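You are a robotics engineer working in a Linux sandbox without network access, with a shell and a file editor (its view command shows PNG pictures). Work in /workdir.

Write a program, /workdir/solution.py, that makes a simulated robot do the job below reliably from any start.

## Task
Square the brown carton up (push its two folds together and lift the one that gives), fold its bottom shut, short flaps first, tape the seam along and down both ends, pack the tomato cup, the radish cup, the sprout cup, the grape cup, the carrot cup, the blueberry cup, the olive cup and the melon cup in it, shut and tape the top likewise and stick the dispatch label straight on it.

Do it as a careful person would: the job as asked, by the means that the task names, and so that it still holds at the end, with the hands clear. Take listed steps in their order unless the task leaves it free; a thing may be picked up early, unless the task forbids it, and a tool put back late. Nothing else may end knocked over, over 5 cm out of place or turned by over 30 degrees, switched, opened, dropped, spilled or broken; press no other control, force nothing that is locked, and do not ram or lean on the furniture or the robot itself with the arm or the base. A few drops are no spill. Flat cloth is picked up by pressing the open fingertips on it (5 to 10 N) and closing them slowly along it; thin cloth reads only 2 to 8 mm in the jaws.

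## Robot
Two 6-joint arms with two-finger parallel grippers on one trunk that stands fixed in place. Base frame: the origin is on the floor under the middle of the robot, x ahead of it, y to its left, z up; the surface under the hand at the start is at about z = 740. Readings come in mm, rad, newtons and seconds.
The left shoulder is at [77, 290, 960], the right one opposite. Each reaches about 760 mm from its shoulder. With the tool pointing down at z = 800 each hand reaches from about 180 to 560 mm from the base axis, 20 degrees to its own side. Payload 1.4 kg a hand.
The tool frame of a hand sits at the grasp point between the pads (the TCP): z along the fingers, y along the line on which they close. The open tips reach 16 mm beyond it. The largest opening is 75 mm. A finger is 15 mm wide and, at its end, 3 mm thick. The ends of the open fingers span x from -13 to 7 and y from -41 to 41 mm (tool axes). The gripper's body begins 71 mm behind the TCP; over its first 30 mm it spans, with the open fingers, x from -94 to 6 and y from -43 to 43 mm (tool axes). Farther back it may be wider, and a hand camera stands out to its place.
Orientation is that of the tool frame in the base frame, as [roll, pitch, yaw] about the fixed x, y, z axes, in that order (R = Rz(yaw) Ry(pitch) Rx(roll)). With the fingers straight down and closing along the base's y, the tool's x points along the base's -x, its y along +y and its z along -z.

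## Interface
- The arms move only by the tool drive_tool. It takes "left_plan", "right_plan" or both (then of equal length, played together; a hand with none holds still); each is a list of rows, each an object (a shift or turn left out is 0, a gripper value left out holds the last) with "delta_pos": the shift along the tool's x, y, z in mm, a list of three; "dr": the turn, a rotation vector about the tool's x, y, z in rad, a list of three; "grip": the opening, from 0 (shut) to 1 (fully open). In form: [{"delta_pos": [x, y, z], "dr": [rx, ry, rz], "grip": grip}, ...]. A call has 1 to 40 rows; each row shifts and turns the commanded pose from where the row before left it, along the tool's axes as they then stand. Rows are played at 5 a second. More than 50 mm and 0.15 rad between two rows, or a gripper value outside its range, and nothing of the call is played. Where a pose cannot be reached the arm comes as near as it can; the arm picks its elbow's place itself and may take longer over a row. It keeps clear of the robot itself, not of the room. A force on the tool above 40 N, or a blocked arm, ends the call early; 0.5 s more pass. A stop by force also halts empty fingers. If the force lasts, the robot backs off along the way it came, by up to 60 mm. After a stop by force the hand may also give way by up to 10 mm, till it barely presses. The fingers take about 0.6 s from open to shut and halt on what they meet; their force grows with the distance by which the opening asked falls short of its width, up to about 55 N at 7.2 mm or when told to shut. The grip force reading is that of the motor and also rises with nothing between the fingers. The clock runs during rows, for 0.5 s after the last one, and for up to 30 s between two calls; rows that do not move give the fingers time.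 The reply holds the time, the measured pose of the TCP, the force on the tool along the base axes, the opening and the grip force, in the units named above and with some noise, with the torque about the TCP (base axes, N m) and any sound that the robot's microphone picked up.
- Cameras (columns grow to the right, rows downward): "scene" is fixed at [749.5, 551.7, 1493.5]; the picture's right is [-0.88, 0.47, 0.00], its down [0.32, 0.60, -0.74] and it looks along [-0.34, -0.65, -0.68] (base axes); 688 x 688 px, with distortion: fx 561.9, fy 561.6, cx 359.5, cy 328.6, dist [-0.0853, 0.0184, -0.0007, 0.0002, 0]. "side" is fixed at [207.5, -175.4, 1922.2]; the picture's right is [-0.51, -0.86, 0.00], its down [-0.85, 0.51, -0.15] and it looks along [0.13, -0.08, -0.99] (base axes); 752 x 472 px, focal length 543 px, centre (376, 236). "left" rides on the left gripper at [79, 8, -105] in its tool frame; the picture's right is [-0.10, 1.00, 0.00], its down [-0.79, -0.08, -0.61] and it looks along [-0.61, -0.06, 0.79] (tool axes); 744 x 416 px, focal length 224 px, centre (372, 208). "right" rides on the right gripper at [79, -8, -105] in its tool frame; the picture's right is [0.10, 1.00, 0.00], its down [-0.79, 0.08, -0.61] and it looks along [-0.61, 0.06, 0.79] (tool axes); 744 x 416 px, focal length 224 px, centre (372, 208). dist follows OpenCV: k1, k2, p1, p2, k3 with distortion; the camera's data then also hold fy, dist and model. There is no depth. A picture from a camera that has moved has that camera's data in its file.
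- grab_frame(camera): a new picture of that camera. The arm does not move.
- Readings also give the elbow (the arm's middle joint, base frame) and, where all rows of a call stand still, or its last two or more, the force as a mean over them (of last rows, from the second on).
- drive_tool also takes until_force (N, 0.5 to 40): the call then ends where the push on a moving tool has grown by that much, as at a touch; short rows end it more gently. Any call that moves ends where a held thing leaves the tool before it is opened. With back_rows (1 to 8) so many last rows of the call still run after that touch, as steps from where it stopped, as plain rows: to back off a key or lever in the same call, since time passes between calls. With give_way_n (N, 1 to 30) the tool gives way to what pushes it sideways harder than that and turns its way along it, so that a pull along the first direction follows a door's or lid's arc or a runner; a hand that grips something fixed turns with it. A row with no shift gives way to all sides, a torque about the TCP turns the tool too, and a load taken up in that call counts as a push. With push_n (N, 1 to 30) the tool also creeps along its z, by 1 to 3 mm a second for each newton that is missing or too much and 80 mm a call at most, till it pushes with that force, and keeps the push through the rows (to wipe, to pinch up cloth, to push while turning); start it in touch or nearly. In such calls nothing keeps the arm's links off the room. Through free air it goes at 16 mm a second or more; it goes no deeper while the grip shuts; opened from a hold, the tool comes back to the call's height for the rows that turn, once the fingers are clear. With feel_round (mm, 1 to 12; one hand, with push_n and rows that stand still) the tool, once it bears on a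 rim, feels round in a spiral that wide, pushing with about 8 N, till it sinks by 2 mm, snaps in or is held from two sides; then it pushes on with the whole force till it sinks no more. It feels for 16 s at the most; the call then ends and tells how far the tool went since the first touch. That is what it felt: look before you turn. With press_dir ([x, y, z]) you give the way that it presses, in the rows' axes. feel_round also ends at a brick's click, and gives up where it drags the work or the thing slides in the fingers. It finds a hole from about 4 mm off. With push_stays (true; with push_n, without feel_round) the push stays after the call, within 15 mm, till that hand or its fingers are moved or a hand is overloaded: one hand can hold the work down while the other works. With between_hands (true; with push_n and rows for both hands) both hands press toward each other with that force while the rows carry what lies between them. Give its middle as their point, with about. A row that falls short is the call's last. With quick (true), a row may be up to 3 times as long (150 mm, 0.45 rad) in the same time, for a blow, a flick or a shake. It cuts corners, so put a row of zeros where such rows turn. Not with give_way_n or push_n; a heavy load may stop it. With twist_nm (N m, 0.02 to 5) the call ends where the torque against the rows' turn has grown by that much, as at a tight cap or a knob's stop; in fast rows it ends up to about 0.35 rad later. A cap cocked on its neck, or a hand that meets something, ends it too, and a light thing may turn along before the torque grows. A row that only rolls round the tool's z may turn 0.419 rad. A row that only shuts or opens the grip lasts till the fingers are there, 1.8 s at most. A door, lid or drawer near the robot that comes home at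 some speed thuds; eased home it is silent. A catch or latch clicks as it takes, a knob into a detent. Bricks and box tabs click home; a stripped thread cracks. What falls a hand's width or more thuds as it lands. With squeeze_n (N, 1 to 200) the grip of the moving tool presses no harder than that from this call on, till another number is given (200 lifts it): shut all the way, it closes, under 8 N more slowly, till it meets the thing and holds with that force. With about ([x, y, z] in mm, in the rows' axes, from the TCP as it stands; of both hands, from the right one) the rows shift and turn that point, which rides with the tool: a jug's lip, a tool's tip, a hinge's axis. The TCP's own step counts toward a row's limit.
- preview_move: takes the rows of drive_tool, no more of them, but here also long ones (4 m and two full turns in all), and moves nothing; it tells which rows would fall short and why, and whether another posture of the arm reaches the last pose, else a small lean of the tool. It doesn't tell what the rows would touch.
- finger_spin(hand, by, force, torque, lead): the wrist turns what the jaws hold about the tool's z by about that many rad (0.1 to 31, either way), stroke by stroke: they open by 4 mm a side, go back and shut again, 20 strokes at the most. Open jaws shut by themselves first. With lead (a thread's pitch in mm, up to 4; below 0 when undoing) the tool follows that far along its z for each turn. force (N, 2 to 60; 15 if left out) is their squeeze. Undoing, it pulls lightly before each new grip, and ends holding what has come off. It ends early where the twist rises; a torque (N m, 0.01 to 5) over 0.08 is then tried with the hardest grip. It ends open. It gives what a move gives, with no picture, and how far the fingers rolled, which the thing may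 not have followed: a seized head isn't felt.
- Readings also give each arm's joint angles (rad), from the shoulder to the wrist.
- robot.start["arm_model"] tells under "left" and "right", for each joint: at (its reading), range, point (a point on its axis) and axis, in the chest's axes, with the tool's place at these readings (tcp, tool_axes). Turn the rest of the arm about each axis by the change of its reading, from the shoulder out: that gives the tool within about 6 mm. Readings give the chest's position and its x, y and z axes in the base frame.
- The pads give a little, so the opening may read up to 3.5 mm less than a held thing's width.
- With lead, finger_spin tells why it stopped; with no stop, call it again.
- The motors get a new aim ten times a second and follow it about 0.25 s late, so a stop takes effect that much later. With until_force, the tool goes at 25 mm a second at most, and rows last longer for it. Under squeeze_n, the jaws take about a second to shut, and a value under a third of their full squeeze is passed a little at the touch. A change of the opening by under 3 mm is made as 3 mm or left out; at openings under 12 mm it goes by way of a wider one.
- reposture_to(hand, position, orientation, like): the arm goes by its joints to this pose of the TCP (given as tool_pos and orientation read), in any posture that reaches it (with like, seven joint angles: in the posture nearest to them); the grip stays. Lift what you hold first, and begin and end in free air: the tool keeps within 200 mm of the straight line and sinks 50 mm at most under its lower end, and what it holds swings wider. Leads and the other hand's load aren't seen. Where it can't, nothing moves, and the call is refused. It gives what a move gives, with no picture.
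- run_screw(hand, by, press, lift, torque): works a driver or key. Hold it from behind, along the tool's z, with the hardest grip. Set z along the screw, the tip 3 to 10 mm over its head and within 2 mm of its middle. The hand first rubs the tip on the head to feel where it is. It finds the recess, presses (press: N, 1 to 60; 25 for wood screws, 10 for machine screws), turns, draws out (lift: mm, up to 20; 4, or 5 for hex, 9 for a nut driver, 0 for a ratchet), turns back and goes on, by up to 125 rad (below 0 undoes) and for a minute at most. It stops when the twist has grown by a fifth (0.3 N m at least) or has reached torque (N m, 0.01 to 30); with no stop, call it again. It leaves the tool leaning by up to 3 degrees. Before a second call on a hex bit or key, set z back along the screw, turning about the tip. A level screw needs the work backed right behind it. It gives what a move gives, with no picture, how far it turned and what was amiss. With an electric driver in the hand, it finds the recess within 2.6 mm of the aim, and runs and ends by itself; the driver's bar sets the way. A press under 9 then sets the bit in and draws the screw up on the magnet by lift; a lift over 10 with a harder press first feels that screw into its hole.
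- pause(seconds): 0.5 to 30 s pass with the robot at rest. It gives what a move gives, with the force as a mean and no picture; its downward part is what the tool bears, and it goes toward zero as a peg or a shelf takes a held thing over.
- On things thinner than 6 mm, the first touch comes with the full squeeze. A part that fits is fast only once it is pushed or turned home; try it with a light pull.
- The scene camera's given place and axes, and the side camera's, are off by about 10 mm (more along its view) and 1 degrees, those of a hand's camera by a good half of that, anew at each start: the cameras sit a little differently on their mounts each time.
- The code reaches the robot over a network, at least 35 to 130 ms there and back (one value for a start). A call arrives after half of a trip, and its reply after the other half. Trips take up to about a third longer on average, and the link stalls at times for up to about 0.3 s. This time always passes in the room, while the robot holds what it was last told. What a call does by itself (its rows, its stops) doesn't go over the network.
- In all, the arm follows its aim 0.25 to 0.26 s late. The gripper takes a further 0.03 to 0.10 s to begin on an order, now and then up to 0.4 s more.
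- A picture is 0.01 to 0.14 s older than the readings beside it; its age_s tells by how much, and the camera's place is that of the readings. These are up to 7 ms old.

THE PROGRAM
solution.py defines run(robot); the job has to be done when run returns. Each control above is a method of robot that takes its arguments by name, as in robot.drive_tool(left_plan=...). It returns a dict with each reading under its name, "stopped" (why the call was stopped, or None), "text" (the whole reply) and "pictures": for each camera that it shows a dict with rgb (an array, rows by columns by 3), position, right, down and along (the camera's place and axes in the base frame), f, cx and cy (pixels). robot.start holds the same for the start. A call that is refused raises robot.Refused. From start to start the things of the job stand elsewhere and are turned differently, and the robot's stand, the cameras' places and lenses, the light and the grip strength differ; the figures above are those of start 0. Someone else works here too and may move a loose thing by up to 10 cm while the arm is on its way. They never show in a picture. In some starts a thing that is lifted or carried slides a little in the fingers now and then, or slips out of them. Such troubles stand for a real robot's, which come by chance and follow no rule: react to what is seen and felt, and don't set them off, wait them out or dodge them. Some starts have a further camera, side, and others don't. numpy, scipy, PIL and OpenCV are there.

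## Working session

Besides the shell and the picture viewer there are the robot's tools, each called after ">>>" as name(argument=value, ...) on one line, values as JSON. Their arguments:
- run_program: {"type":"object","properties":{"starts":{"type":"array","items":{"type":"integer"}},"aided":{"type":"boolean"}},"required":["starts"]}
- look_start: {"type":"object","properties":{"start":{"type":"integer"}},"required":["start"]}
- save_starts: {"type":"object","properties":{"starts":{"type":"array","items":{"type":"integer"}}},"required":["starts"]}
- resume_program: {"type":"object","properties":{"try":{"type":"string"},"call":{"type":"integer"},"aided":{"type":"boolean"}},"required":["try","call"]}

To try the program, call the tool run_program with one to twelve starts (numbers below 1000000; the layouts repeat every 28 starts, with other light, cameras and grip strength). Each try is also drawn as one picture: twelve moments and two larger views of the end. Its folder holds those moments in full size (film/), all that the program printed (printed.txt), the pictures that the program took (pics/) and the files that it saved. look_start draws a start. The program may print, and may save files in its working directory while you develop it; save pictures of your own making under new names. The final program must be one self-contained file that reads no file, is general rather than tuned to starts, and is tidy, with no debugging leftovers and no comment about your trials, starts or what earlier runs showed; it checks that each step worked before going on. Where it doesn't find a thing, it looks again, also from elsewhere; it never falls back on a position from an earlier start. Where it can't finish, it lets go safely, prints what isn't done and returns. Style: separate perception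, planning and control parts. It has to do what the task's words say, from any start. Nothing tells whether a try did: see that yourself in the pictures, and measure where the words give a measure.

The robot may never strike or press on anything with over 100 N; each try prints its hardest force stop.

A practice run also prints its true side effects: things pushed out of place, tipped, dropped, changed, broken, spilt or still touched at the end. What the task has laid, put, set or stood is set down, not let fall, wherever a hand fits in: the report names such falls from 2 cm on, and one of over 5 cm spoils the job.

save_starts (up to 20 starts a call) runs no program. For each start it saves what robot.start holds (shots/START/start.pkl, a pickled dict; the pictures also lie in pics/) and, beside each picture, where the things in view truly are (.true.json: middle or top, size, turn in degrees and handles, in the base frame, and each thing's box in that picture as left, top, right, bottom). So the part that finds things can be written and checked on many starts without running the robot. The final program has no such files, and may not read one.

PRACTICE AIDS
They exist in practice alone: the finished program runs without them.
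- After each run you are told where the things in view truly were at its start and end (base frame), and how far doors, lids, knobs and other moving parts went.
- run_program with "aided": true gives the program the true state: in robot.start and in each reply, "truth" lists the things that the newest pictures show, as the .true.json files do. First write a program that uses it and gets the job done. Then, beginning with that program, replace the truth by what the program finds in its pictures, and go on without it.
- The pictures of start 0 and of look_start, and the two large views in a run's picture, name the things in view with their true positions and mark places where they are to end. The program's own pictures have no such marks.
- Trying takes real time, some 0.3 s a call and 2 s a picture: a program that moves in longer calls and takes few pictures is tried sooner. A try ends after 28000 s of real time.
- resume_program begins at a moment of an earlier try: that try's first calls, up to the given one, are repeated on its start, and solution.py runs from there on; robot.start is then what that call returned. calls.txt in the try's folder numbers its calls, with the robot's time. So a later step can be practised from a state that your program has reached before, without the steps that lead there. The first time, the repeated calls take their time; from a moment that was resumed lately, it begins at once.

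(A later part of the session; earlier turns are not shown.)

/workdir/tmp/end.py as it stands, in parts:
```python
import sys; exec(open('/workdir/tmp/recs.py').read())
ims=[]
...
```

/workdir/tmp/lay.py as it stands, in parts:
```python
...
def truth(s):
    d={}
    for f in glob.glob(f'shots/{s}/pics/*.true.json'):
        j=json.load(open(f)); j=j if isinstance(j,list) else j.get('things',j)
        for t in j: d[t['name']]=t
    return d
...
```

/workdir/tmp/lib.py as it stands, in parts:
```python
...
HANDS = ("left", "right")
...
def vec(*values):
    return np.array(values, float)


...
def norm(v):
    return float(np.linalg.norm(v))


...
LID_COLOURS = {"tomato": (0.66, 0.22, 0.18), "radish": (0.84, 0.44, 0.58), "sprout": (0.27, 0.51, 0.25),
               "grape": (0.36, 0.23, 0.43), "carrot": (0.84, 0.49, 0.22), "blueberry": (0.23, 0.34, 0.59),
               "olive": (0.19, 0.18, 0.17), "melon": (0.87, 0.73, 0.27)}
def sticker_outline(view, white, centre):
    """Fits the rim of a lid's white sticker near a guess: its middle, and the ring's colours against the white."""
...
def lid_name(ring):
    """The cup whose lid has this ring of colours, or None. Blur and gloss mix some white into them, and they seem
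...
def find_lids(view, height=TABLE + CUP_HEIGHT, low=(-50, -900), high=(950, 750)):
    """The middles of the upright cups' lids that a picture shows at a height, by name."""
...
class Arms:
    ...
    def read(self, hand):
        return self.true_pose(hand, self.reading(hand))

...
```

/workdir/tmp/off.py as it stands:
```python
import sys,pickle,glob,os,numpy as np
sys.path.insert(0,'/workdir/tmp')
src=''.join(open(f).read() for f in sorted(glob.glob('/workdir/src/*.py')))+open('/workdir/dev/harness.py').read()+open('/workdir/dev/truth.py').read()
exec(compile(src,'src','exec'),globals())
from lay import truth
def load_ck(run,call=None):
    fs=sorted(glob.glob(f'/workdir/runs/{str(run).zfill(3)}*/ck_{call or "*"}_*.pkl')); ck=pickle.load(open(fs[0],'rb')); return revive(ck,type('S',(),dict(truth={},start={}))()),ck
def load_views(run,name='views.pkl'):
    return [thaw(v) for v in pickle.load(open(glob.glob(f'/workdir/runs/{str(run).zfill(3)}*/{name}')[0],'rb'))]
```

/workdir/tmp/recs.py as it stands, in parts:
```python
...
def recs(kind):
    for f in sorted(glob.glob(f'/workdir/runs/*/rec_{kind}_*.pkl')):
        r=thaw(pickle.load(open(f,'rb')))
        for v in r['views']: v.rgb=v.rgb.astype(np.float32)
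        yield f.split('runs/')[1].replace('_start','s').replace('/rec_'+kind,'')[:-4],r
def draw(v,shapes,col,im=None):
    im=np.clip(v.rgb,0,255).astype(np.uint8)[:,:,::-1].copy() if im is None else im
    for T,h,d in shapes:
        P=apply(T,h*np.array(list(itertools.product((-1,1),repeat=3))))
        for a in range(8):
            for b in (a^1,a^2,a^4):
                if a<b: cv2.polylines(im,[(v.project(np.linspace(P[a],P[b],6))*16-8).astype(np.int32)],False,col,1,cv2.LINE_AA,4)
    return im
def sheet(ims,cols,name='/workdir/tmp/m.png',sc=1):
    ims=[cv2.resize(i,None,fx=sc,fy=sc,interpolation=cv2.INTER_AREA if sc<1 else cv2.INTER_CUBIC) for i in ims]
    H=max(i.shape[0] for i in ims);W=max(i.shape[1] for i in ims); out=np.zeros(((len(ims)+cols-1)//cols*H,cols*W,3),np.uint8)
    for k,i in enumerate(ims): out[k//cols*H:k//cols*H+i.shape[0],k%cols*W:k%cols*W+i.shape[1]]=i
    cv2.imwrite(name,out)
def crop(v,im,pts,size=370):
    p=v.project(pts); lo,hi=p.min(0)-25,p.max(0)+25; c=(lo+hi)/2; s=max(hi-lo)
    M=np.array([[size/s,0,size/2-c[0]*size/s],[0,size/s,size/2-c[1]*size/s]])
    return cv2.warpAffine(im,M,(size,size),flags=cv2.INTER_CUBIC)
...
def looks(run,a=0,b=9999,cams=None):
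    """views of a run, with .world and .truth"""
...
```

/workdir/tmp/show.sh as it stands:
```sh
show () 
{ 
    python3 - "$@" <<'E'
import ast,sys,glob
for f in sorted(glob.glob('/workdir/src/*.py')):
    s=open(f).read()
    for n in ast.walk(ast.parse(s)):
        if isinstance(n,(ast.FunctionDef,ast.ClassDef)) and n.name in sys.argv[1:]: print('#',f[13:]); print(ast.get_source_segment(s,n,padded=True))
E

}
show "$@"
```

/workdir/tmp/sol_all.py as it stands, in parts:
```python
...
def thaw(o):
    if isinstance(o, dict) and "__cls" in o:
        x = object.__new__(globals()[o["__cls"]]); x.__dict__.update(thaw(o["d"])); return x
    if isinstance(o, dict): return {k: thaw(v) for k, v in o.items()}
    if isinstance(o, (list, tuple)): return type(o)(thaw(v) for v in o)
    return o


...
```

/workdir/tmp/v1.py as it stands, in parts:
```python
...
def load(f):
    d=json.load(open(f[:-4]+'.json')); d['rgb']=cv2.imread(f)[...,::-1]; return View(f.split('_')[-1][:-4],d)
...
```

```bash
cd /workdir && awk '/^489 /,/^528 /' runs/134_start332/trace.txt | cut -c1-170 | tr -s ' ' | sed -E 's/ e\[.*//' | tr '\n' ';' | cut -c1-3500; cat > tmp/q2.py <<'EOF'
exec(open('/workdir/tmp/recs.py').read())
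vs=looks('134_start332',492,526,['left'])
ims=[]
for v in vs[:8]:
    ims.append(crop(v,draw(v,[],(0,255,0)),np.array([[390,380,760],[500,480,800],[500,380,800],[390,480,760]]),300))
    cv2.putText(ims[-1],str(v.call),(5,20),0,0.6,(0,255,255),2)
sheet(ims,4)
EOF
python3 tmp/q2.py; bash tmp/show.sh find_lids locate_lid
```

```text
489 1040.0 lift_cup:2574 L[357 429 877];491 1043.8 hand_view:2300 L[298 453 959];492 1044.7 anchor left;493 1044.7 look left rtf=0 rw=90 rbf=93 ftf=1 ([311.0, 37.0, 790.0], 85.0, 90); find_lids ol[0 1] bl[0 0];494 1050.7 hand_view:2300 L[ 316 399 1020];495 1050.7 look left rtf=0 rw=90 ftf=1 rbf=93 ([311.0, 37.0, 790.0], 85.0, 90); find_lids ol[ 0 -1] gr[-1 0] ca[0 0] bl[ 1 -1] sp[0 0] me[ 1 -1];496 1052.1 hand_view:2300 L[311 402 960];497 1052.1 look left rtf=0 rw=90 rbf=93 ftf=1 ([311.0, 37.0, 790.0], 85.0, 90);498 1054.0 hand_view:2300 L[389 410 893];499 1054.0 look left rtf=0 rw=90 rbf=93 ftf=1 ([311.0, 37.0, 790.0], 85.0, 90);500 1055.6 hand_view:2300 L[408 328 942];501 1055.6 look left rtf=0 rw=90 rbf=93 ftf=1 btf=1 ([311.0, 37.0, 790.0], 85.0, 90); find_lids ol[1 1] ca[0 1] me[2 1] gr[0 1];502 1057.3 hand_view:2300 L[ 422 381 1014];503 1057.3 look left rtf=0 rw=90 rbf=93 ftf=1 ([311.0, 37.0, 790.0], 85.0, 90); find_lids me[1 1] ol[0 1] sp[0 1] ca[0 1] gr[0 1];504 1058.9 hand_view:2300 L[423 370 960];505 1058.9 look left rtf=0 rw=90 rbf=93 ftf=1 ([311.0, 37.0, 790.0], 85.0, 90);506 1060.8 hand_view:2300 L[ 432 440 1050];507 1060.8 look left rtf=0 rw=90 rbf=93 ([311.0, 37.0, 790.0], 85.0, 90);508 1063.8 hand_view:2300 L[ 338 303 1024];509 1063.8 look left rtf=0 rw=90 ftf=1 rbf=93 btf=1 ([311.0, 37.0, 790.0], 85.0, 90);510 1066.8 hand_view:2300 L[339 368 930];511 1066.8 look left rtf=0 rw=90 rbf=93 ftf=1 ([311.0, 37.0, 790.0], 85.0, 90); find_lids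 ol[0 2] ca[0 2] bl[-1 1] sp[0 2] me[0 2];512 1068.8 hand_view:2300 L[ 377 415 1021];513 1068.8 look left rtf=0 rw=90 ftf=1 rbf=93 ([311.0, 37.0, 790.0], 85.0, 90); find_lids ol[0 0] sp[0 1] me[0 0] bl[0 0] gr[0 1];514 1070.2 hand_view:2300 L[372 416 960];515 1070.2 look left rtf=0 rw=90 rbf=93 ftf=1 ([311.0, 37.0, 790.0], 85.0, 90);516 1071.7 hand_view:2300 L[387 412 894];517 1071.7 look left rtf=0 rw=90 rbf=93 ftf=1 ([311.0, 37.0, 790.0], 85.0, 90);518 1073.3 hand_view:2300 L[407 331 942];519 1073.3 look left rtf=0 rw=90 rbf=93 ftf=1 btf=1 ([311.0, 37.0, 790.0], 85.0, 90); find_lids ol[1 1] ca[0 1] me[2 2] bl[0 1] gr[0 1];520 1074.8 hand_view:2300 L[364 250 946];521 1074.8 look left rtf=0 rw=90 ftf=1 rbf=93 btf=1 ([311.0, 37.0, 790.0], 85.0, 90); find_lids ol[1 1] sp[0 1] ca[1 1] gr[0 1];522 1076.7 hand_view:2300 L[405 331 942];523 1076.7 look left rtf=0 rw=90 rbf=93 ftf=1 btf=1 ([311.0, 37.0, 790.0], 85.0, 90); find_lids ol[ 1 -1] ca[0 0] me[ 2 -1] bl[ 0 -1] gr[0 0];524 1080.5 hover:2559 L[460 404 864];525 1081.5 hover:2560 L[461 404 833];526 1082.3 hover:2561 L[461 403 831];527 1082.3 look left rw=90 rtf=0 rbf=93 bw=89 ([311.0, 37.0, 790.0], 85.0, 90); find_lids bl[-1 -1];528 1083.6 lift_cup:2566 L[462 404 793];
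# 40_views.py
def find_lids(view, height=TABLE + CUP_HEIGHT, low=(-50, -900), high=(950, 750)):
    """The middles of the upright cups' lids that a picture shows at a height, by name."""
    grid, white = plane_grid(low, high, 2.0, height), view.rgb.min(2)
    pixels = view.project(grid)
    plain = view.at(pixels, white)
    unlettered = cv2.morphologyEx(plain, cv2.MORPH_CLOSE, disc(3))
    steps = []
    for way in map(heading, range(0, 360, 30)):
        inner, outer = (np.roll(image, np.round(-way[:2] * cells).astype(int), (0, 1))
                        for image, cells in ((unlettered, 6.5), (plain, 12)))
        steps.append((np.minimum(inner, unlettered) - outer) / (unlettered + 15))
    score = np.min(steps, axis=0) * (view.inside(pixels) & (view.grain(grid) < 5.0))
    lids = {}
    for at in peaks(cv2.blur(score.astype(np.float32), (3, 3)), 0.1, 10, 24):
        outline = sticker_outline(view, white, grid[at])
        name = outline and lid_name(outline[1])
        if name and name not in lids:
            lids[name] = outline[0]
    return lids
# 40_views.py
def locate_lid(view, name, guess, reach=20.0):
    """The middle of a known lid near a guess, or None. This also works in shade and from far aside."""
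    rays = np.array([heading(way) for way in range(0, 360, 18)])
    places = plane_grid(guess[:2] - reach, guess[:2] + reach, 1.25, guess[2]).reshape(-1, 1, 3)
    pixels = [view.project(places + rays * radius) for radius in (8, 16.5, 22.7)]
    middle, inner, ring = map(view.at, pixels)
    paper = np.percentile(np.concatenate([middle, inner], axis=1), 75, axis=1, keepdims=True) + 1
    ring, misses = ring / paper, []
    for haze in (-0.1, 0.05, 0.2):
        colour = np.array(LID_COLOURS[name]) * (1 - haze) + haze
        shade = np.clip(ring @ colour / (colour @ colour), 0.6, 1.35)
        misses.append(np.minimum(np.linalg.norm(ring - shade[..., None] * colour, axis=2), 0.4).mean(1))
    misfit = np.min(misses, axis=0) + np.minimum(np.linalg.norm(inner / paper - 1, axis=2), 0.5).mean(1) * 0.5 \
        + np.maximum(0, 0.72 - paper.min(2) / paper.max(2))[:, 0] + ~view.inside(pixels[2]).all(1)
    if misfit.min() > 0.34:
        return None
    return np.average(places[:, 0], axis=0, weights=np.maximum(0, misfit.min() + 0.04 - misfit))
```

View /workdir/tmp/m.png

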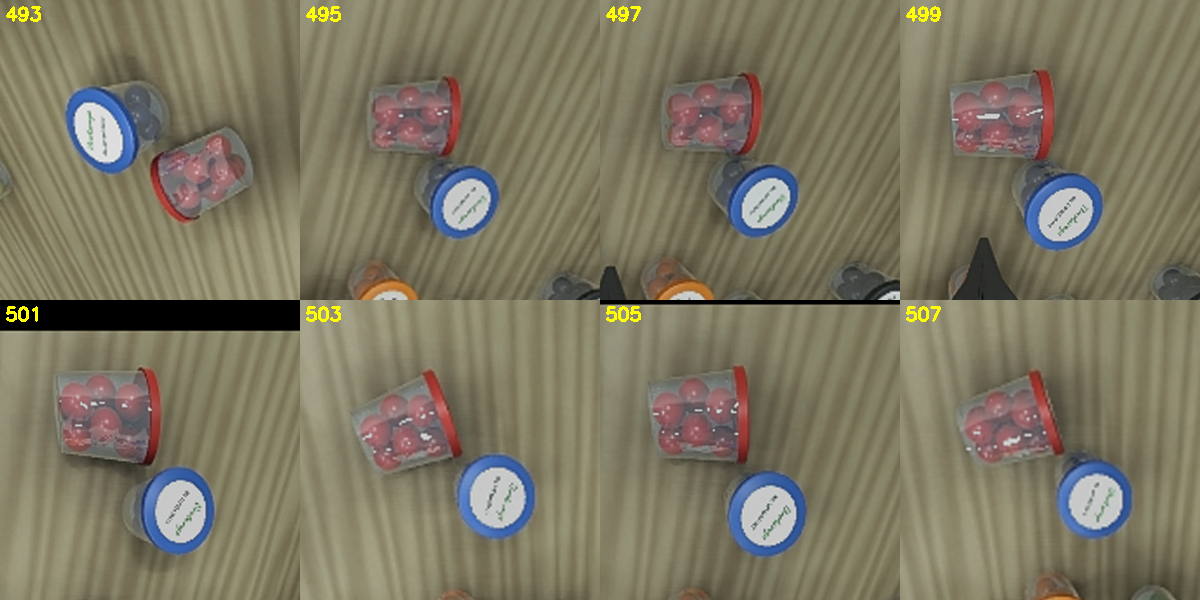

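```bash
cd /workdir && bash tmp/show.sh lid_name sticker_outline; grep -n -A3 "^LID_COLOURS" src/*.py | cut -c1-220; cat > tmp/q2.py <<'EOF'
exec(open('/workdir/tmp/recs.py').read())
vs=looks('134_start332',492,526,['left'])
for v in vs:
    o=sticker_outline(v,v.rgb.min(2),vec(467,402,800))
    print(v.call, o and (o[0].round(), np.round(o[1],2), lid_name(o[1])), 'blueberry' in find_lids(v))
EOF
python3 tmp/q2.py
```

```text
# 40_views.py
def sticker_outline(view, white, centre):
    """Fits the rim of a lid's white sticker near a guess: its middle, and the ring's colours against the white."""
    angles = np.linspace(0, 2 * math.pi, 36, endpoint=False)
    rays, radii = np.column_stack([np.cos(angles), np.sin(angles), 0 * angles]), np.arange(0, 31, 0.5)
    waves = np.column_stack([np.ones(36), rays[:, :2], np.cos(2 * angles), np.sin(2 * angles)])
    rim, weights = np.full(36, STICKER_RADIUS), np.ones(36)
    for _ in range(3):
        pixels = view.project(centre + rays[:, None] * (radii[None, :, None] * rim[:, None, None] / STICKER_RADIUS))
        if not view.inside(pixels[:, :52], 0.5).all():
            return None
        profile = view.at(pixels, white)
        paper = np.percentile(profile[:, 10:36], 80)
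        dark = 42 + profile[:, 42:54].argmin(1)
        level = (paper + np.median(profile[np.arange(36), dark])) / 2
        bright = (profile > level) & (np.arange(len(radii)) < dark[:, None])
        last = np.where(bright, np.arange(len(radii)), 0).max(1)
        a, b = profile[np.arange(36), last], profile[np.arange(36), last + 1]
        found = (last + np.clip((a - level) / np.maximum(a - b, 1e-3), 0, 1)) * 0.5 * rim / STICKER_RADIUS
        for _ in range(5):
            shape = np.linalg.lstsq(waves * weights[:, None], found * weights, rcond=None)[0]
            misses = found - waves @ shape
            weights = 1 / np.sqrt(1 + (misses / 0.5) ** 2)
        centre, rim = centre + vec(shape[1], shape[2], 0), shape[0] + waves[:, 3:] @ shape[3:]
        if not 15 < shape[0] < 26 or norm(shape[3:]) > 2.6:
            return None
    if np.percentile(np.abs(misses), 85) > 0.35 + 0.22 * view.grain(centre):
        return None
    colours = view.at(view.project(centre + rays[:, None] * (rim[:, None] * vec(0.3, 0.5, 0.65, 0.8, 1.2))[..., None]))
    paper = colours[:, :4].reshape(-1, 3)
    paper = paper[paper.min(1) >= np.percentile(paper.min(1), 60)].mean(0)
    if paper.min() < 0.7 * paper.max():
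        return None
    return centre, colours[:, 4] / paper, shape[0]
# 40_views.py
def lid_name(ring):
    """The cup whose lid has this ring of colours, or None. Blur and gloss mix some white into them, and they seem
    brighter where the white beside them is overexposed."""
    colour = np.median(ring, axis=0)
    shade = np.clip(ring @ colour / (colour @ colour), 0.65, 1.45)
    if np.percentile(np.linalg.norm(ring - np.outer(shade, colour), axis=1), 80) > 0.15:
        return None
    misses = {name: min(norm(colour - np.minimum(gain * (vec(*c) * (1 - haze) + haze), 1)) + 0.1 * haze + 0.15 * (gain - 1)
                        for haze in (-0.1, 0, 0.1, 0.2, 0.3) for gain in (1, 1.12, 1.25)) for name, c in LID_COLOURS.items()}
    name = min(misses, key=misses.get)
    return name if misses[name] < 0.17 else None
src/40_views.py:94:LID_COLOURS = {"tomato": (0.66, 0.22, 0.18), "radish": (0.84, 0.44, 0.58), "sprout": (0.27, 0.51, 0.25),
src/40_views.py-95-               "grape": (0.36, 0.23, 0.43), "carrot": (0.84, 0.49, 0.22), "blueberry": (0.23, 0.34, 0.59),
src/40_views.py-96-               "olive": (0.19, 0.18, 0.17), "melon": (0.87, 0.73, 0.27)}
src/40_views.py-97-
493 (array([467., 402., 800.]), array([[0.3, 0.4, 0.7],
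       [0.3, 0.4, 0.7],
       [0.3, 0.4, 0.7],
       [0.3, 0.4, 0.7],
       [0.3, 0.4, 0.7],
       [0.3, 0.4, 0.7],
       [0.2, 0.4, 0.7],
       [0.2, 0.4, 0.8],
       [0.2, 0.4, 0.8],
       [0.2, 0.4, 0.8],
       [0.2, 0.4, 0.8],
       [0.2, 0.5, 0.8],
       [0.3, 0.5, 0.8],
       [0.3, 0.5, 0.8],
       [0.3, 0.5, 0.9],
       [0.3, 0.5, 0.9],
       [0.3, 0.5, 0.9],
       [0.3, 0.5, 0.9],
       [0.3, 0.5, 0.9],
       [0.3, 0.5, 0.9],
       [0.3, 0.5, 0.9],
       [0.3, 0.5, 0.9],
       [0.3, 0.5, 0.9],
       [0.3, 0.5, 0.9],
       [0.3, 0.5, 0.9],
       [0.3, 0.5, 0.9],
       [0.3, 0.5, 0.8],
       [0.3, 0.5, 0.8],
       [0.3, 0.5, 0.8],
       [0.3, 0.5, 0.8],
       [0.3, 0.5, 0.8],
       [0.3, 0.4, 0.8],
       [0.3, 0.4, 0.8],
       [0.3, 0.4, 0.7],
       [0.3, 0.4, 0.7],
       [0.3, 0.4, 0.7]], dtype=float32), 'blueberry') True
495 (array([468., 401., 800.]), array([[0.3, 0.4, 0.7],
       [0.3, 0.4, 0.7],
       [0.3, 0.4, 0.7],
       [0.3, 0.4, 0.7],
       [0.3, 0.4, 0.8],
       [0.3, 0.4, 0.8],
       [0.2, 0.4, 0.8],
       [0.2, 0.4, 0.8],
       [0.2, 0.4, 0.8],
       [0.2, 0.4, 0.8],
       [0.3, 0.5, 0.8],
       [0.3, 0.5, 0.8],
       [0.3, 0.5, 0.9],
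       [0.3, 0.5, 0.9],
       [0.4, 0.6, 0.9],
       [0.4, 0.6, 0.9],
       [0.4, 0.6, 0.9],
       [0.4, 0.6, 0.9],
       [0.3, 0.5, 0.9],
       [0.3, 0.5, 0.9],
       [0.3, 0.5, 0.9],
       [0.3, 0.5, 0.9],
       [0.3, 0.5, 0.9],
       [0.3, 0.5, 0.9],
       [0.3, 0.5, 0.9],
       [0.3, 0.5, 0.9],
       [0.3, 0.5, 0.8],
       [0.3, 0.5, 0.8],
       [0.3, 0.5, 0.8],
       [0.3, 0.4, 0.8],
       [0.3, 0.4, 0.7],
       [0.3, 0.4, 0.7],
       [0.3, 0.4, 0.7],
       [0.3, 0.4, 0.7],
       [0.3, 0.4, 0.7],
       [0.3, 0.4, 0.7]], dtype=float32), 'blueberry') True
497 (array([466., 403., 800.]), array([[0.3, 0.4, 0.7],
       [0.3, 0.4, 0.7],
       [0.2, 0.4, 0.7],
       [0.2, 0.4, 0.7],
       [0.2, 0.4, 0.7],
       [0.2, 0.4, 0.7],
       [0.2, 0.4, 0.8],
       [0.2, 0.4, 0.8],
       [0.2, 0.4, 0.8],
       [0.2, 0.4, 0.8],
       [0.2, 0.4, 0.8],
       [0.3, 0.5, 0.8],
       [0.3, 0.5, 0.8],
       [0.3, 0.5, 0.8],
       [0.3, 0.5, 0.8],
       [0.3, 0.5, 0.8],
       [0.3, 0.5, 0.8],
       [0.3, 0.5, 0.8],
       [0.3, 0.5, 0.9],
       [0.3, 0.5, 0.9],
       [0.3, 0.5, 0.9],
       [0.3, 0.5, 0.9],
       [0.3, 0.5, 0.8],
       [0.3, 0.5, 0.8],
       [0.3, 0.5, 0.8],
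       [0.3, 0.4, 0.8],
       [0.3, 0.4, 0.8],
       [0.3, 0.4, 0.8],
       [0.3, 0.4, 0.8],
       [0.3, 0.4, 0.7],
       [0.3, 0.4, 0.7],
       [0.3, 0.4, 0.7],
       [0.3, 0.4, 0.7],
       [0.3, 0.4, 0.7],
       [0.3, 0.4, 0.7],
       [0.3, 0.4, 0.7]], dtype=float32), 'blueberry') True
499 (array([467., 401., 800.]), array([[0.3, 0.4, 0.8],
       [0.2, 0.4, 0.8],
       [0.3, 0.4, 0.8],
       [0.2, 0.5, 0.8],
       [0.3, 0.5, 0.8],
       [0.3, 0.5, 0.8],
       [0.2, 0.4, 0.8],
       [0.2, 0.5, 0.8],
       [0.2, 0.5, 0.8],
       [0.3, 0.5, 0.8],
       [0.3, 0.5, 0.9],
       [0.3, 0.5, 0.9],
       [0.3, 0.5, 0.9],
       [0.4, 0.6, 0.9],
       [0.4, 0.6, 0.9],
       [0.4, 0.6, 0.9],
       [0.3, 0.6, 0.9],
       [0.3, 0.5, 0.9],
       [0.3, 0.5, 0.9],
       [0.3, 0.6, 0.9],
       [0.3, 0.6, 0.9],
       [0.3, 0.6, 0.9],
       [0.3, 0.6, 0.9],
       [0.3, 0.5, 0.9],
       [0.3, 0.5, 0.9],
       [0.3, 0.5, 0.9],
       [0.3, 0.5, 0.9],
       [0.3, 0.5, 0.9],
       [0.3, 0.5, 0.8],
       [0.3, 0.5, 0.8],
       [0.3, 0.4, 0.8],
       [0.3, 0.4, 0.8],
       [0.3, 0.4, 0.8],
       [0.3, 0.4, 0.8],
       [0.3, 0.4, 0.8],
       [0.3, 0.4, 0.8]], dtype=float32), 'blueberry') True
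501 (array([467., 403., 800.]), array([[0.3, 0.4, 0.8],
       [0.3, 0.4, 0.8],
       [0.3, 0.4, 0.8],
       [0.2, 0.4, 0.8],
       [0.2, 0.4, 0.8],
       [0.2, 0.4, 0.8],
       [0.2, 0.4, 0.8],
       [0.2, 0.4, 0.8],
       [0.2, 0.4, 0.8],
       [0.2, 0.4, 0.8],
       [0.3, 0.5, 0.8],
       [0.3, 0.5, 0.8],
       [0.3, 0.5, 0.9],
       [0.3, 0.5, 0.9],
       [0.4, 0.6, 0.9],
       [0.4, 0.6, 0.9],
       [0.5, 0.6, 0.9],
       [0.5, 0.7, 1. ],
       [0.4, 0.6, 0.9],
       [0.4, 0.6, 0.9],
       [0.3, 0.5, 0.9],
       [0.3, 0.5, 0.9],
       [0.3, 0.5, 0.9],
       [0.3, 0.5, 0.9],
       [0.3, 0.5, 0.9],
       [0.3, 0.5, 0.9],
       [0.3, 0.5, 0.9],
       [0.3, 0.5, 0.9],
       [0.3, 0.5, 0.9],
       [0.3, 0.5, 0.9],
       [0.3, 0.5, 0.9],
       [0.3, 0.5, 0.9],
       [0.3, 0.5, 0.8],
       [0.3, 0.5, 0.8],
       [0.3, 0.5, 0.8],
       [0.3, 0.5, 0.8]], dtype=float32), None) False
503 (array([467., 403., 800.]), array([[0.3, 0.5, 0.8],
       [0.3, 0.5, 0.8],
       [0.3, 0.5, 0.8],
       [0.3, 0.5, 0.8],
       [0.3, 0.5, 0.8],
       [0.3, 0.5, 0.9],
       [0.3, 0.5, 0.9],
       [0.3, 0.5, 0.9],
       [0.3, 0.5, 0.9],
       [0.3, 0.5, 0.9],
       [0.4, 0.6, 0.9],
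       [0.4, 0.6, 0.9],
       [0.5, 0.6, 1. ],
       [0.5, 0.7, 1. ],
       [0.5, 0.7, 1. ],
       [0.5, 0.7, 1. ],
       [0.5, 0.7, 1. ],
       [0.4, 0.6, 1. ],
       [0.4, 0.6, 1. ],
       [0.4, 0.6, 1. ],
       [0.4, 0.6, 1. ],
       [0.4, 0.6, 1. ],
       [0.4, 0.6, 1. ],
       [0.4, 0.6, 1. ],
       [0.4, 0.6, 1. ],
       [0.4, 0.6, 0.9],
       [0.3, 0.5, 0.9],
       [0.3, 0.5, 0.9],
       [0.3, 0.5, 0.9],
       [0.3, 0.5, 0.9],
       [0.3, 0.5, 0.9],
       [0.3, 0.5, 0.9],
       [0.3, 0.5, 0.9],
       [0.3, 0.5, 0.9],
       [0.3, 0.5, 0.9],
       [0.3, 0.5, 0.8]], dtype=float32), None) False
505 (array([467., 401., 800.]), array([[0.2, 0.4, 0.8],
       [0.2, 0.4, 0.8],
       [0.2, 0.4, 0.8],
       [0.2, 0.4, 0.8],
       [0.2, 0.4, 0.8],
       [0.2, 0.4, 0.8],
       [0.2, 0.4, 0.8],
       [0.2, 0.4, 0.8],
       [0.3, 0.4, 0.8],
       [0.3, 0.5, 0.8],
       [0.3, 0.5, 0.8],
       [0.3, 0.5, 0.8],
       [0.4, 0.6, 0.9],
       [0.4, 0.6, 0.9],
       [0.5, 0.6, 0.9],
       [0.5, 0.6, 0.9],
       [0.4, 0.6, 0.9],
       [0.4, 0.6, 0.9],
       [0.3, 0.6, 0.9],
       [0.3, 0.5, 0.9],
       [0.3, 0.5, 0.9],
       [0.3, 0.5, 0.9],
       [0.3, 0.6, 0.9],
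       [0.3, 0.6, 0.9],
       [0.3, 0.5, 0.9],
       [0.3, 0.5, 0.9],
       [0.3, 0.5, 0.9],
       [0.3, 0.5, 0.8],
       [0.2, 0.5, 0.8],
       [0.3, 0.5, 0.8],
       [0.3, 0.5, 0.8],
       [0.3, 0.4, 0.8],
       [0.2, 0.4, 0.8],
       [0.2, 0.4, 0.8],
       [0.3, 0.4, 0.8],
       [0.2, 0.4, 0.8]], dtype=float32), 'blueberry') True
507 (array([467., 401., 800.]), array([[0.3, 0.4, 0.8],
       [0.3, 0.4, 0.8],
       [0.2, 0.4, 0.8],
       [0.3, 0.4, 0.8],
       [0.3, 0.4, 0.8],
       [0.2, 0.4, 0.8],
       [0.3, 0.4, 0.8],
       [0.3, 0.5, 0.8],
       [0.3, 0.5, 0.8],
       [0.3, 0.5, 0.9],
       [0.4, 0.6, 0.9],
       [0.4, 0.6, 0.9],
       [0.5, 0.6, 0.9],
       [0.5, 0.6, 0.9],
       [0.4, 0.6, 1. ],
       [0.4, 0.6, 1. ],
       [0.4, 0.6, 0.9],
       [0.4, 0.6, 0.9],
       [0.4, 0.6, 0.9],
       [0.4, 0.6, 0.9],
       [0.4, 0.6, 0.9],
       [0.4, 0.6, 1. ],
       [0.4, 0.6, 0.9],
       [0.4, 0.6, 0.9],
       [0.4, 0.6, 0.9],
       [0.4, 0.5, 0.9],
       [0.3, 0.5, 0.8],
       [0.3, 0.5, 0.8],
       [0.3, 0.5, 0.8],
       [0.3, 0.4, 0.8],
       [0.3, 0.4, 0.8],
       [0.3, 0.4, 0.7],
       [0.3, 0.4, 0.7],
       [0.3, 0.4, 0.8],
       [0.3, 0.4, 0.8],
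       [0.3, 0.4, 0.8]], dtype=float32), 'blueberry') True
509 (array([468., 402., 800.]), array([[0.3, 0.4, 0.8],
       [0.3, 0.4, 0.8],
       [0.2, 0.4, 0.8],
       [0.2, 0.4, 0.8],
       [0.2, 0.4, 0.8],
       [0.2, 0.4, 0.8],
       [0.3, 0.4, 0.8],
       [0.3, 0.5, 0.8],
       [0.3, 0.5, 0.8],
       [0.3, 0.5, 0.8],
       [0.3, 0.5, 0.9],
       [0.3, 0.5, 0.9],
       [0.3, 0.5, 0.9],
       [0.3, 0.5, 0.9],
       [0.4, 0.6, 0.9],
       [0.4, 0.6, 1. ],
       [0.5, 0.7, 1. ],
       [0.5, 0.7, 1. ],
       [0.5, 0.7, 1. ],
       [0.5, 0.7, 1. ],
       [0.4, 0.6, 1. ],
       [0.4, 0.6, 1. ],
       [0.3, 0.6, 0.9],
       [0.3, 0.5, 0.9],
       [0.3, 0.5, 0.9],
       [0.3, 0.5, 0.9],
       [0.3, 0.5, 0.9],
       [0.3, 0.5, 0.9],
       [0.3, 0.5, 0.9],
       [0.3, 0.5, 0.9],
       [0.3, 0.5, 0.8],
       [0.3, 0.5, 0.8],
       [0.3, 0.5, 0.8],
       [0.3, 0.4, 0.8],
       [0.3, 0.5, 0.8],
       [0.3, 0.4, 0.8]], dtype=float32), None) False
511 (array([466., 403., 800.]), array([[0.2, 0.4, 0.7],
       [0.2, 0.4, 0.7],
       [0.2, 0.4, 0.7],
       [0.2, 0.4, 0.7],
       [0.2, 0.4, 0.7],
       [0.2, 0.4, 0.7],
       [0.2, 0.4, 0.7],
       [0.2, 0.4, 0.7],
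       [0.2, 0.4, 0.7],
       [0.2, 0.4, 0.7],
       [0.2, 0.4, 0.8],
       [0.2, 0.4, 0.8],
       [0.3, 0.4, 0.8],
       [0.3, 0.5, 0.8],
       [0.3, 0.5, 0.8],
       [0.4, 0.5, 0.8],
       [0.4, 0.5, 0.8],
       [0.4, 0.5, 0.8],
       [0.3, 0.5, 0.8],
       [0.3, 0.5, 0.8],
       [0.3, 0.5, 0.8],
       [0.3, 0.5, 0.8],
       [0.3, 0.4, 0.8],
       [0.3, 0.4, 0.8],
       [0.3, 0.4, 0.8],
       [0.2, 0.4, 0.8],
       [0.2, 0.4, 0.8],
       [0.2, 0.4, 0.8],
       [0.2, 0.4, 0.7],
       [0.2, 0.4, 0.7],
       [0.2, 0.4, 0.7],
       [0.2, 0.4, 0.7],
       [0.2, 0.4, 0.7],
       [0.2, 0.4, 0.7],
       [0.2, 0.4, 0.7],
       [0.2, 0.4, 0.7]], dtype=float32), 'blueberry') True
513 (array([467., 402., 800.]), array([[0.3, 0.4, 0.8],
       [0.3, 0.4, 0.8],
       [0.3, 0.4, 0.8],
       [0.3, 0.5, 0.8],
       [0.3, 0.5, 0.8],
       [0.3, 0.5, 0.8],
       [0.3, 0.5, 0.8],
       [0.3, 0.5, 0.8],
       [0.3, 0.5, 0.8],
       [0.3, 0.5, 0.9],
       [0.3, 0.5, 0.9],
       [0.3, 0.5, 0.9],
       [0.4, 0.6, 0.9],
       [0.4, 0.6, 0.9],
       [0.5, 0.6, 1. ],
       [0.4, 0.6, 1. ],
       [0.4, 0.6, 0.9],
       [0.4, 0.6, 0.9],
       [0.3, 0.6, 0.9],
       [0.3, 0.6, 0.9],
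       [0.3, 0.6, 0.9],
       [0.4, 0.6, 0.9],
       [0.4, 0.6, 0.9],
       [0.3, 0.6, 0.9],
       [0.3, 0.5, 0.9],
       [0.3, 0.5, 0.9],
       [0.3, 0.5, 0.9],
       [0.3, 0.5, 0.8],
       [0.3, 0.5, 0.8],
       [0.3, 0.5, 0.8],
       [0.3, 0.5, 0.8],
       [0.3, 0.4, 0.8],
       [0.3, 0.4, 0.8],
       [0.3, 0.4, 0.7],
       [0.3, 0.4, 0.7],
       [0.3, 0.4, 0.8]], dtype=float32), 'blueberry') True
515 (array([467., 403., 800.]), array([[0.3, 0.4, 0.8],
       [0.2, 0.4, 0.7],
       [0.2, 0.4, 0.8],
       [0.2, 0.4, 0.8],
       [0.2, 0.4, 0.8],
       [0.2, 0.4, 0.8],
       [0.2, 0.4, 0.8],
       [0.2, 0.4, 0.8],
       [0.2, 0.4, 0.8],
       [0.3, 0.5, 0.8],
       [0.3, 0.5, 0.8],
       [0.3, 0.5, 0.8],
       [0.3, 0.5, 0.9],
       [0.4, 0.6, 0.9],
       [0.4, 0.6, 0.9],
       [0.4, 0.6, 0.9],
       [0.4, 0.6, 0.9],
       [0.3, 0.5, 0.9],
       [0.3, 0.5, 0.9],
       [0.3, 0.5, 0.9],
       [0.3, 0.5, 0.9],
       [0.3, 0.5, 0.9],
       [0.3, 0.5, 0.9],
       [0.3, 0.5, 0.9],
       [0.3, 0.5, 0.9],
       [0.3, 0.5, 0.8],
       [0.3, 0.5, 0.8],
       [0.3, 0.5, 0.8],
       [0.3, 0.4, 0.8],
       [0.3, 0.4, 0.8],
       [0.3, 0.4, 0.8],
       [0.3, 0.4, 0.8],
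       [0.3, 0.4, 0.7],
       [0.3, 0.4, 0.7],
       [0.3, 0.4, 0.7],
       [0.3, 0.4, 0.7]], dtype=float32), 'blueberry') True
517 (array([467., 401., 800.]), array([[0.2, 0.4, 0.7],
       [0.2, 0.4, 0.7],
       [0.2, 0.4, 0.8],
       [0.2, 0.4, 0.8],
       [0.2, 0.4, 0.8],
       [0.2, 0.4, 0.8],
       [0.2, 0.4, 0.8],
       [0.2, 0.4, 0.8],
       [0.2, 0.4, 0.8],
       [0.2, 0.4, 0.8],
       [0.3, 0.4, 0.8],
       [0.3, 0.5, 0.8],
       [0.3, 0.5, 0.8],
       [0.3, 0.5, 0.8],
       [0.3, 0.5, 0.9],
       [0.3, 0.5, 0.9],
       [0.3, 0.5, 0.9],
       [0.3, 0.5, 0.9],
       [0.3, 0.5, 0.9],
       [0.3, 0.5, 0.9],
       [0.3, 0.5, 0.9],
       [0.3, 0.5, 0.9],
       [0.3, 0.5, 0.9],
       [0.3, 0.5, 0.9],
       [0.3, 0.5, 0.8],
       [0.3, 0.5, 0.8],
       [0.3, 0.5, 0.8],
       [0.3, 0.5, 0.8],
       [0.3, 0.4, 0.8],
       [0.2, 0.4, 0.8],
       [0.3, 0.4, 0.7],
       [0.3, 0.4, 0.7],
       [0.3, 0.4, 0.7],
       [0.3, 0.4, 0.7],
       [0.3, 0.4, 0.7],
       [0.2, 0.4, 0.7]], dtype=float32), 'blueberry') True
519 (array([467., 403., 800.]), array([[0.2, 0.4, 0.7],
       [0.2, 0.4, 0.7],
       [0.2, 0.4, 0.7],
       [0.2, 0.4, 0.7],
       [0.2, 0.4, 0.7],
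       [0.2, 0.4, 0.7],
       [0.2, 0.4, 0.7],
       [0.2, 0.4, 0.7],
       [0.2, 0.4, 0.7],
       [0.2, 0.4, 0.7],
       [0.2, 0.4, 0.8],
       [0.2, 0.4, 0.8],
       [0.3, 0.4, 0.8],
       [0.3, 0.5, 0.8],
       [0.3, 0.5, 0.8],
       [0.4, 0.6, 0.8],
       [0.4, 0.6, 0.9],
       [0.4, 0.6, 0.9],
       [0.4, 0.6, 0.9],
       [0.4, 0.5, 0.8],
       [0.3, 0.5, 0.8],
       [0.3, 0.5, 0.8],
       [0.3, 0.5, 0.8],
       [0.3, 0.5, 0.8],
       [0.3, 0.5, 0.8],
       [0.3, 0.5, 0.8],
       [0.3, 0.4, 0.8],
       [0.3, 0.4, 0.8],
       [0.2, 0.4, 0.8],
       [0.2, 0.4, 0.8],
       [0.2, 0.4, 0.8],
       [0.2, 0.4, 0.8],
       [0.2, 0.4, 0.8],
       [0.2, 0.4, 0.8],
       [0.2, 0.4, 0.7],
       [0.2, 0.4, 0.7]], dtype=float32), 'blueberry') True
521 None False
523 (array([467., 401., 800.]), array([[0.3, 0.4, 0.8],
       [0.3, 0.4, 0.8],
       [0.2, 0.4, 0.8],
       [0.3, 0.4, 0.8],
       [0.2, 0.4, 0.8],
       [0.2, 0.4, 0.8],
       [0.2, 0.4, 0.8],
       [0.2, 0.4, 0.8],
       [0.2, 0.4, 0.8],
       [0.2, 0.4, 0.8],
       [0.2, 0.4, 0.8],
       [0.3, 0.5, 0.8],
       [0.3, 0.5, 0.8],
       [0.3, 0.5, 0.9],
       [0.4, 0.6, 0.9],
       [0.4, 0.6, 0.9],
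       [0.5, 0.6, 0.9],
       [0.5, 0.6, 0.9],
       [0.4, 0.6, 0.9],
       [0.4, 0.6, 0.9],
       [0.3, 0.6, 0.9],
       [0.3, 0.5, 0.9],
       [0.3, 0.5, 0.9],
       [0.3, 0.5, 0.9],
       [0.3, 0.5, 0.9],
       [0.3, 0.5, 0.9],
       [0.3, 0.5, 0.9],
       [0.3, 0.5, 0.9],
       [0.3, 0.5, 0.9],
       [0.3, 0.5, 0.9],
       [0.3, 0.5, 0.9],
       [0.3, 0.5, 0.8],
       [0.3, 0.5, 0.8],
       [0.3, 0.5, 0.8],
       [0.3, 0.5, 0.8],
       [0.3, 0.4, 0.8]], dtype=float32), 'blueberry') True
```

```bash
cd /workdir && cat > tmp/q3.py <<'EOF'
exec(open('/workdir/tmp/recs.py').read())
import multiprocessing as mp
def one(run):
    out=[]
    R=run; rs=[]
    with open(R+'/looks.pkl','rb') as f:
        while True:
            try: rs.append(pickle.load(f))
            except EOFError: break
    pics=sorted(glob.glob(R+'/pics/*.png'),key=lambda p:int(os.path.basename(p).split('_')[0]))[-len(rs):]
    for r,p in list(zip(rs,pics)):
        if r['view']['camera'] not in HANDS or r['view']['call']<60: continue
        r=thaw(r); v=object.__new__(View); v.__dict__.update(r['view'])
        cups={n[:-4]:t for n,t in v.truth.items() if n.endswith(' cup') and t['tilt']<3 and abs(t['centre'][2]-770)<1.5 and norm(t['centre']-v.eye)<400}
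        if not cups: continue
        v.rgb=np.asarray(Image.open(p).convert('RGB'),np.float32); v.rgb*=200/max(float(np.percentile(v.rgb[::4,::4],98)),5.0)
        white=v.rgb.min(2)
        for n,t in cups.items():
            g=np.array(t['centre'],float)+Z*30
            o=sticker_outline(v,white,g)
            if o and norm(o[0]-g)<6: out.append((run[-12:],v.call,n,o[1]))
    return out
runs=sorted(glob.glob('/workdir/runs/134_*')+glob.glob('/workdir/runs/132_*')+glob.glob('/workdir/runs/126_*'))
with mp.Pool(2) as P: res=sum(P.map(one,runs),[])
pickle.dump(res,open('/workdir/tmp/rings.pkl','wb')); print(len(res))
EOF
OMP_NUM_THREADS=1 python3 tmp/q3.py; cat > tmp/q4.py <<'EOF'
import sys,pickle,collections; sys.path.insert(0,'/workdir/tmp')
from lib import *
res=pickle.load(open('/workdir/tmp/rings.pkl','rb'))
def namer(gains,cost,limit,even):
    table={name:[(np.minimum(gain*(vec(*c)*(1-haze)+haze),1),0.1*haze+cost*(gain-1)) for haze in (-0.1,0,0.1,0.2,0.3) for gain in gains] for name,c in LID_COLOURS.items()}
    table={n:(np.array([a for a,b in t]),np.array([b for a,b in t])) for n,t in table.items()}
    def f(ring):
        colour=np.median(ring,axis=0); shade=np.clip(ring@colour/(colour@colour),0.65,1.45)
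        if np.percentile(np.linalg.norm(ring-np.outer(shade,colour),axis=1),80)>even: return 'uneven',0
        m={n:(np.linalg.norm(A-colour,axis=1)+b).min() for n,(A,b) in table.items()}
        n=min(m,key=m.get); s=sorted(m.values())
        return (n if m[n]<limit else 'far'), s[1]-s[0]
    return f
for args in [((1,1.12,1.25),0.15,0.17,0.15),((1,1.12,1.25,1.4,1.55),0.15,0.17,0.15),((1,1.12,1.25,1.4,1.55),0.12,0.18,0.18)]:
    f=namer(*args); C=collections.Counter(); worst=collections.Counter(); marg=[]
    for run,call,n,ring in res:
        r,g=f(ring)
        if r!=n: C[n[:3]+'>'+r[:3]]+=1; worst[run[-3:]+n[:2]]+=1
        else: marg.append(g)
    print(args,dict(C),worst.most_common(4),np.percentile(marg,[0,0.1,1]).round(3))
EOF
python3 tmp/q4.py
```

```text
2296
((1, 1.12, 1.25), 0.15, 0.17, 0.15) {'car>une': 35, 'blu>une': 31, 'tom>une': 12, 'mel>une': 75, 'rad>une': 14, 'blu>far': 8, 'spr>une': 19, 'oli>une': 2, 'gra>une': 2, 'oli>far': 1} [('321me', 10), ('332me', 7), ('321bl', 6), ('327ca', 6)] [0.008 0.019 0.059]
((1, 1.12, 1.25, 1.4, 1.55), 0.15, 0.17, 0.15) {'car>une': 35, 'blu>une': 31, 'tom>une': 12, 'mel>une': 75, 'rad>une': 14, 'blu>far': 2, 'spr>une': 19, 'oli>une': 2, 'gra>une': 2} [('321me', 10), ('332me', 7), ('321bl', 6), ('327ca', 6)] [0.008 0.019 0.058]
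((1, 1.12, 1.25, 1.4, 1.55), 0.12, 0.18, 0.18) {'mel>une': 48, 'blu>une': 18, 'rad>une': 10, 'blu>gra': 2, 'tom>une': 3, 'spr>une': 9, 'car>une': 18, 'mel>car': 1, 'oli>une': 1} [('321me', 8), ('332me', 6), ('321bl', 4), ('327ca', 4)] [0.    0.007 0.059]
```

```bash
cd /workdir && sed -i 's/for gain in (1, 1.12, 1.25))/for gain in (1, 1.12, 1.25, 1.4, 1.55))/' src/40_views.py; ls shots/3 shots/3/pics | head -20; python3 - <<'EOF'
import json,glob
seen={}
for f in glob.glob('/workdir/shots/3/pics/*.true.json'):
    d=json.load(open(f))
    for t in (d if isinstance(d,list) else d.get('things',d)):
        if isinstance(t,dict): seen[t['name']]=t
for n,t in seen.items():
    if 'flap' in n or 'wall' in n: continue
    print(n,{k:v for k,v in t.items() if k in('centre','middle','yaw','size','turn')})
EOF
bash tmp/show.sh plan_site; python3 mont.py 2>/dev/null | head -1; python3 - <<'EOF'
from PIL import Image
import glob
ims=[Image.open(f).convert('RGB') for f in sorted(glob.glob('/workdir/shots/3/pics/*.png')) if 'scene' in f or 'side' in f]
W=sum(i.width for i in ims); H=max(i.height for i in ims); o=Image.new('RGB',(W,H)); x=0
for i in ims: o.paste(i,(x,0)); x+=i.width
o.save('/workdir/tmp/m.png')
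EOF
```

```text
shots/3:
pics
start.pkl

shots/3/pics:
000_left.json
000_left.png
000_left.true.json
000_right.json
000_right.png
000_right.true.json
000_scene.json
000_scene.png
000_scene.true.json
000_side.json
000_side.png
000_side.true.json
brown carton {'centre': [332.0, 354.0, 742.0], 'size': [250.0, 96.0, 4.0], 'yaw': -45.0}
tomato cup {'centre': [29.0, 482.0, 770.0], 'size': [54.0, 54.0, 60.0], 'yaw': -150.0}
brown carton inside {'size': [238.0, 158.0], 'yaw': -45.0}
radish cup {'centre': [631.0, -151.0, 770.0], 'size': [54.0, 54.0, 60.0], 'yaw': -129.0}
sprout cup {'centre': [476.0, 462.0, 770.0], 'size': [54.0, 54.0, 60.0], 'yaw': -130.0}
grape cup {'centre': [223.0, 499.0, 770.0], 'size': [54.0, 54.0, 60.0], 'yaw': -91.0}
carrot cup {'centre': [455.0, 717.0, 770.0], 'size': [54.0, 54.0, 60.0], 'yaw': 129.0}
blueberry cup {'centre': [228.0, 663.0, 770.0], 'size': [54.0, 54.0, 60.0], 'yaw': -37.0}
olive cup {'centre': [332.0, 672.0, 770.0], 'size': [54.0, 54.0, 60.0], 'yaw': 174.0}
melon cup {'centre': [158.0, 610.0, 770.0], 'size': [54.0, 54.0, 60.0], 'yaw': -33.0}
dispatch label {'centre': [767.0, 25.0, 815.0], 'size': [76.0, 114.0, 0.0], 'yaw': -45.0}
# 54_carton_moves.py
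def plan_site(world):
    """Where the carton stands to be folded and taped: on the table, as near as may be to where the arms work best."""
    def site(p):
        return pose(turn(Z, p[2]), [p[0], p[1], TABLE + HALF_HEIGHT + FLAP])

    def cost(p):
        feet = apply(site(p), [[x * HALF_LENGTH, y * HALF_WIDTH, 0] for x in (-1, 1) for y in (-1, 1)])
        return norm((p - best) * [1, 0.6, 3]) + 10 * max(0, world.overhang(feet) + 15)

    best = vec(410, -82, -88)
    own = vec(*world.carton.T[:2, 3], bearing(world.carton.T[:3, 0]))
    return site(minimise(cost, [best, own], (25, 25, 6), rounds=30)[0])
```

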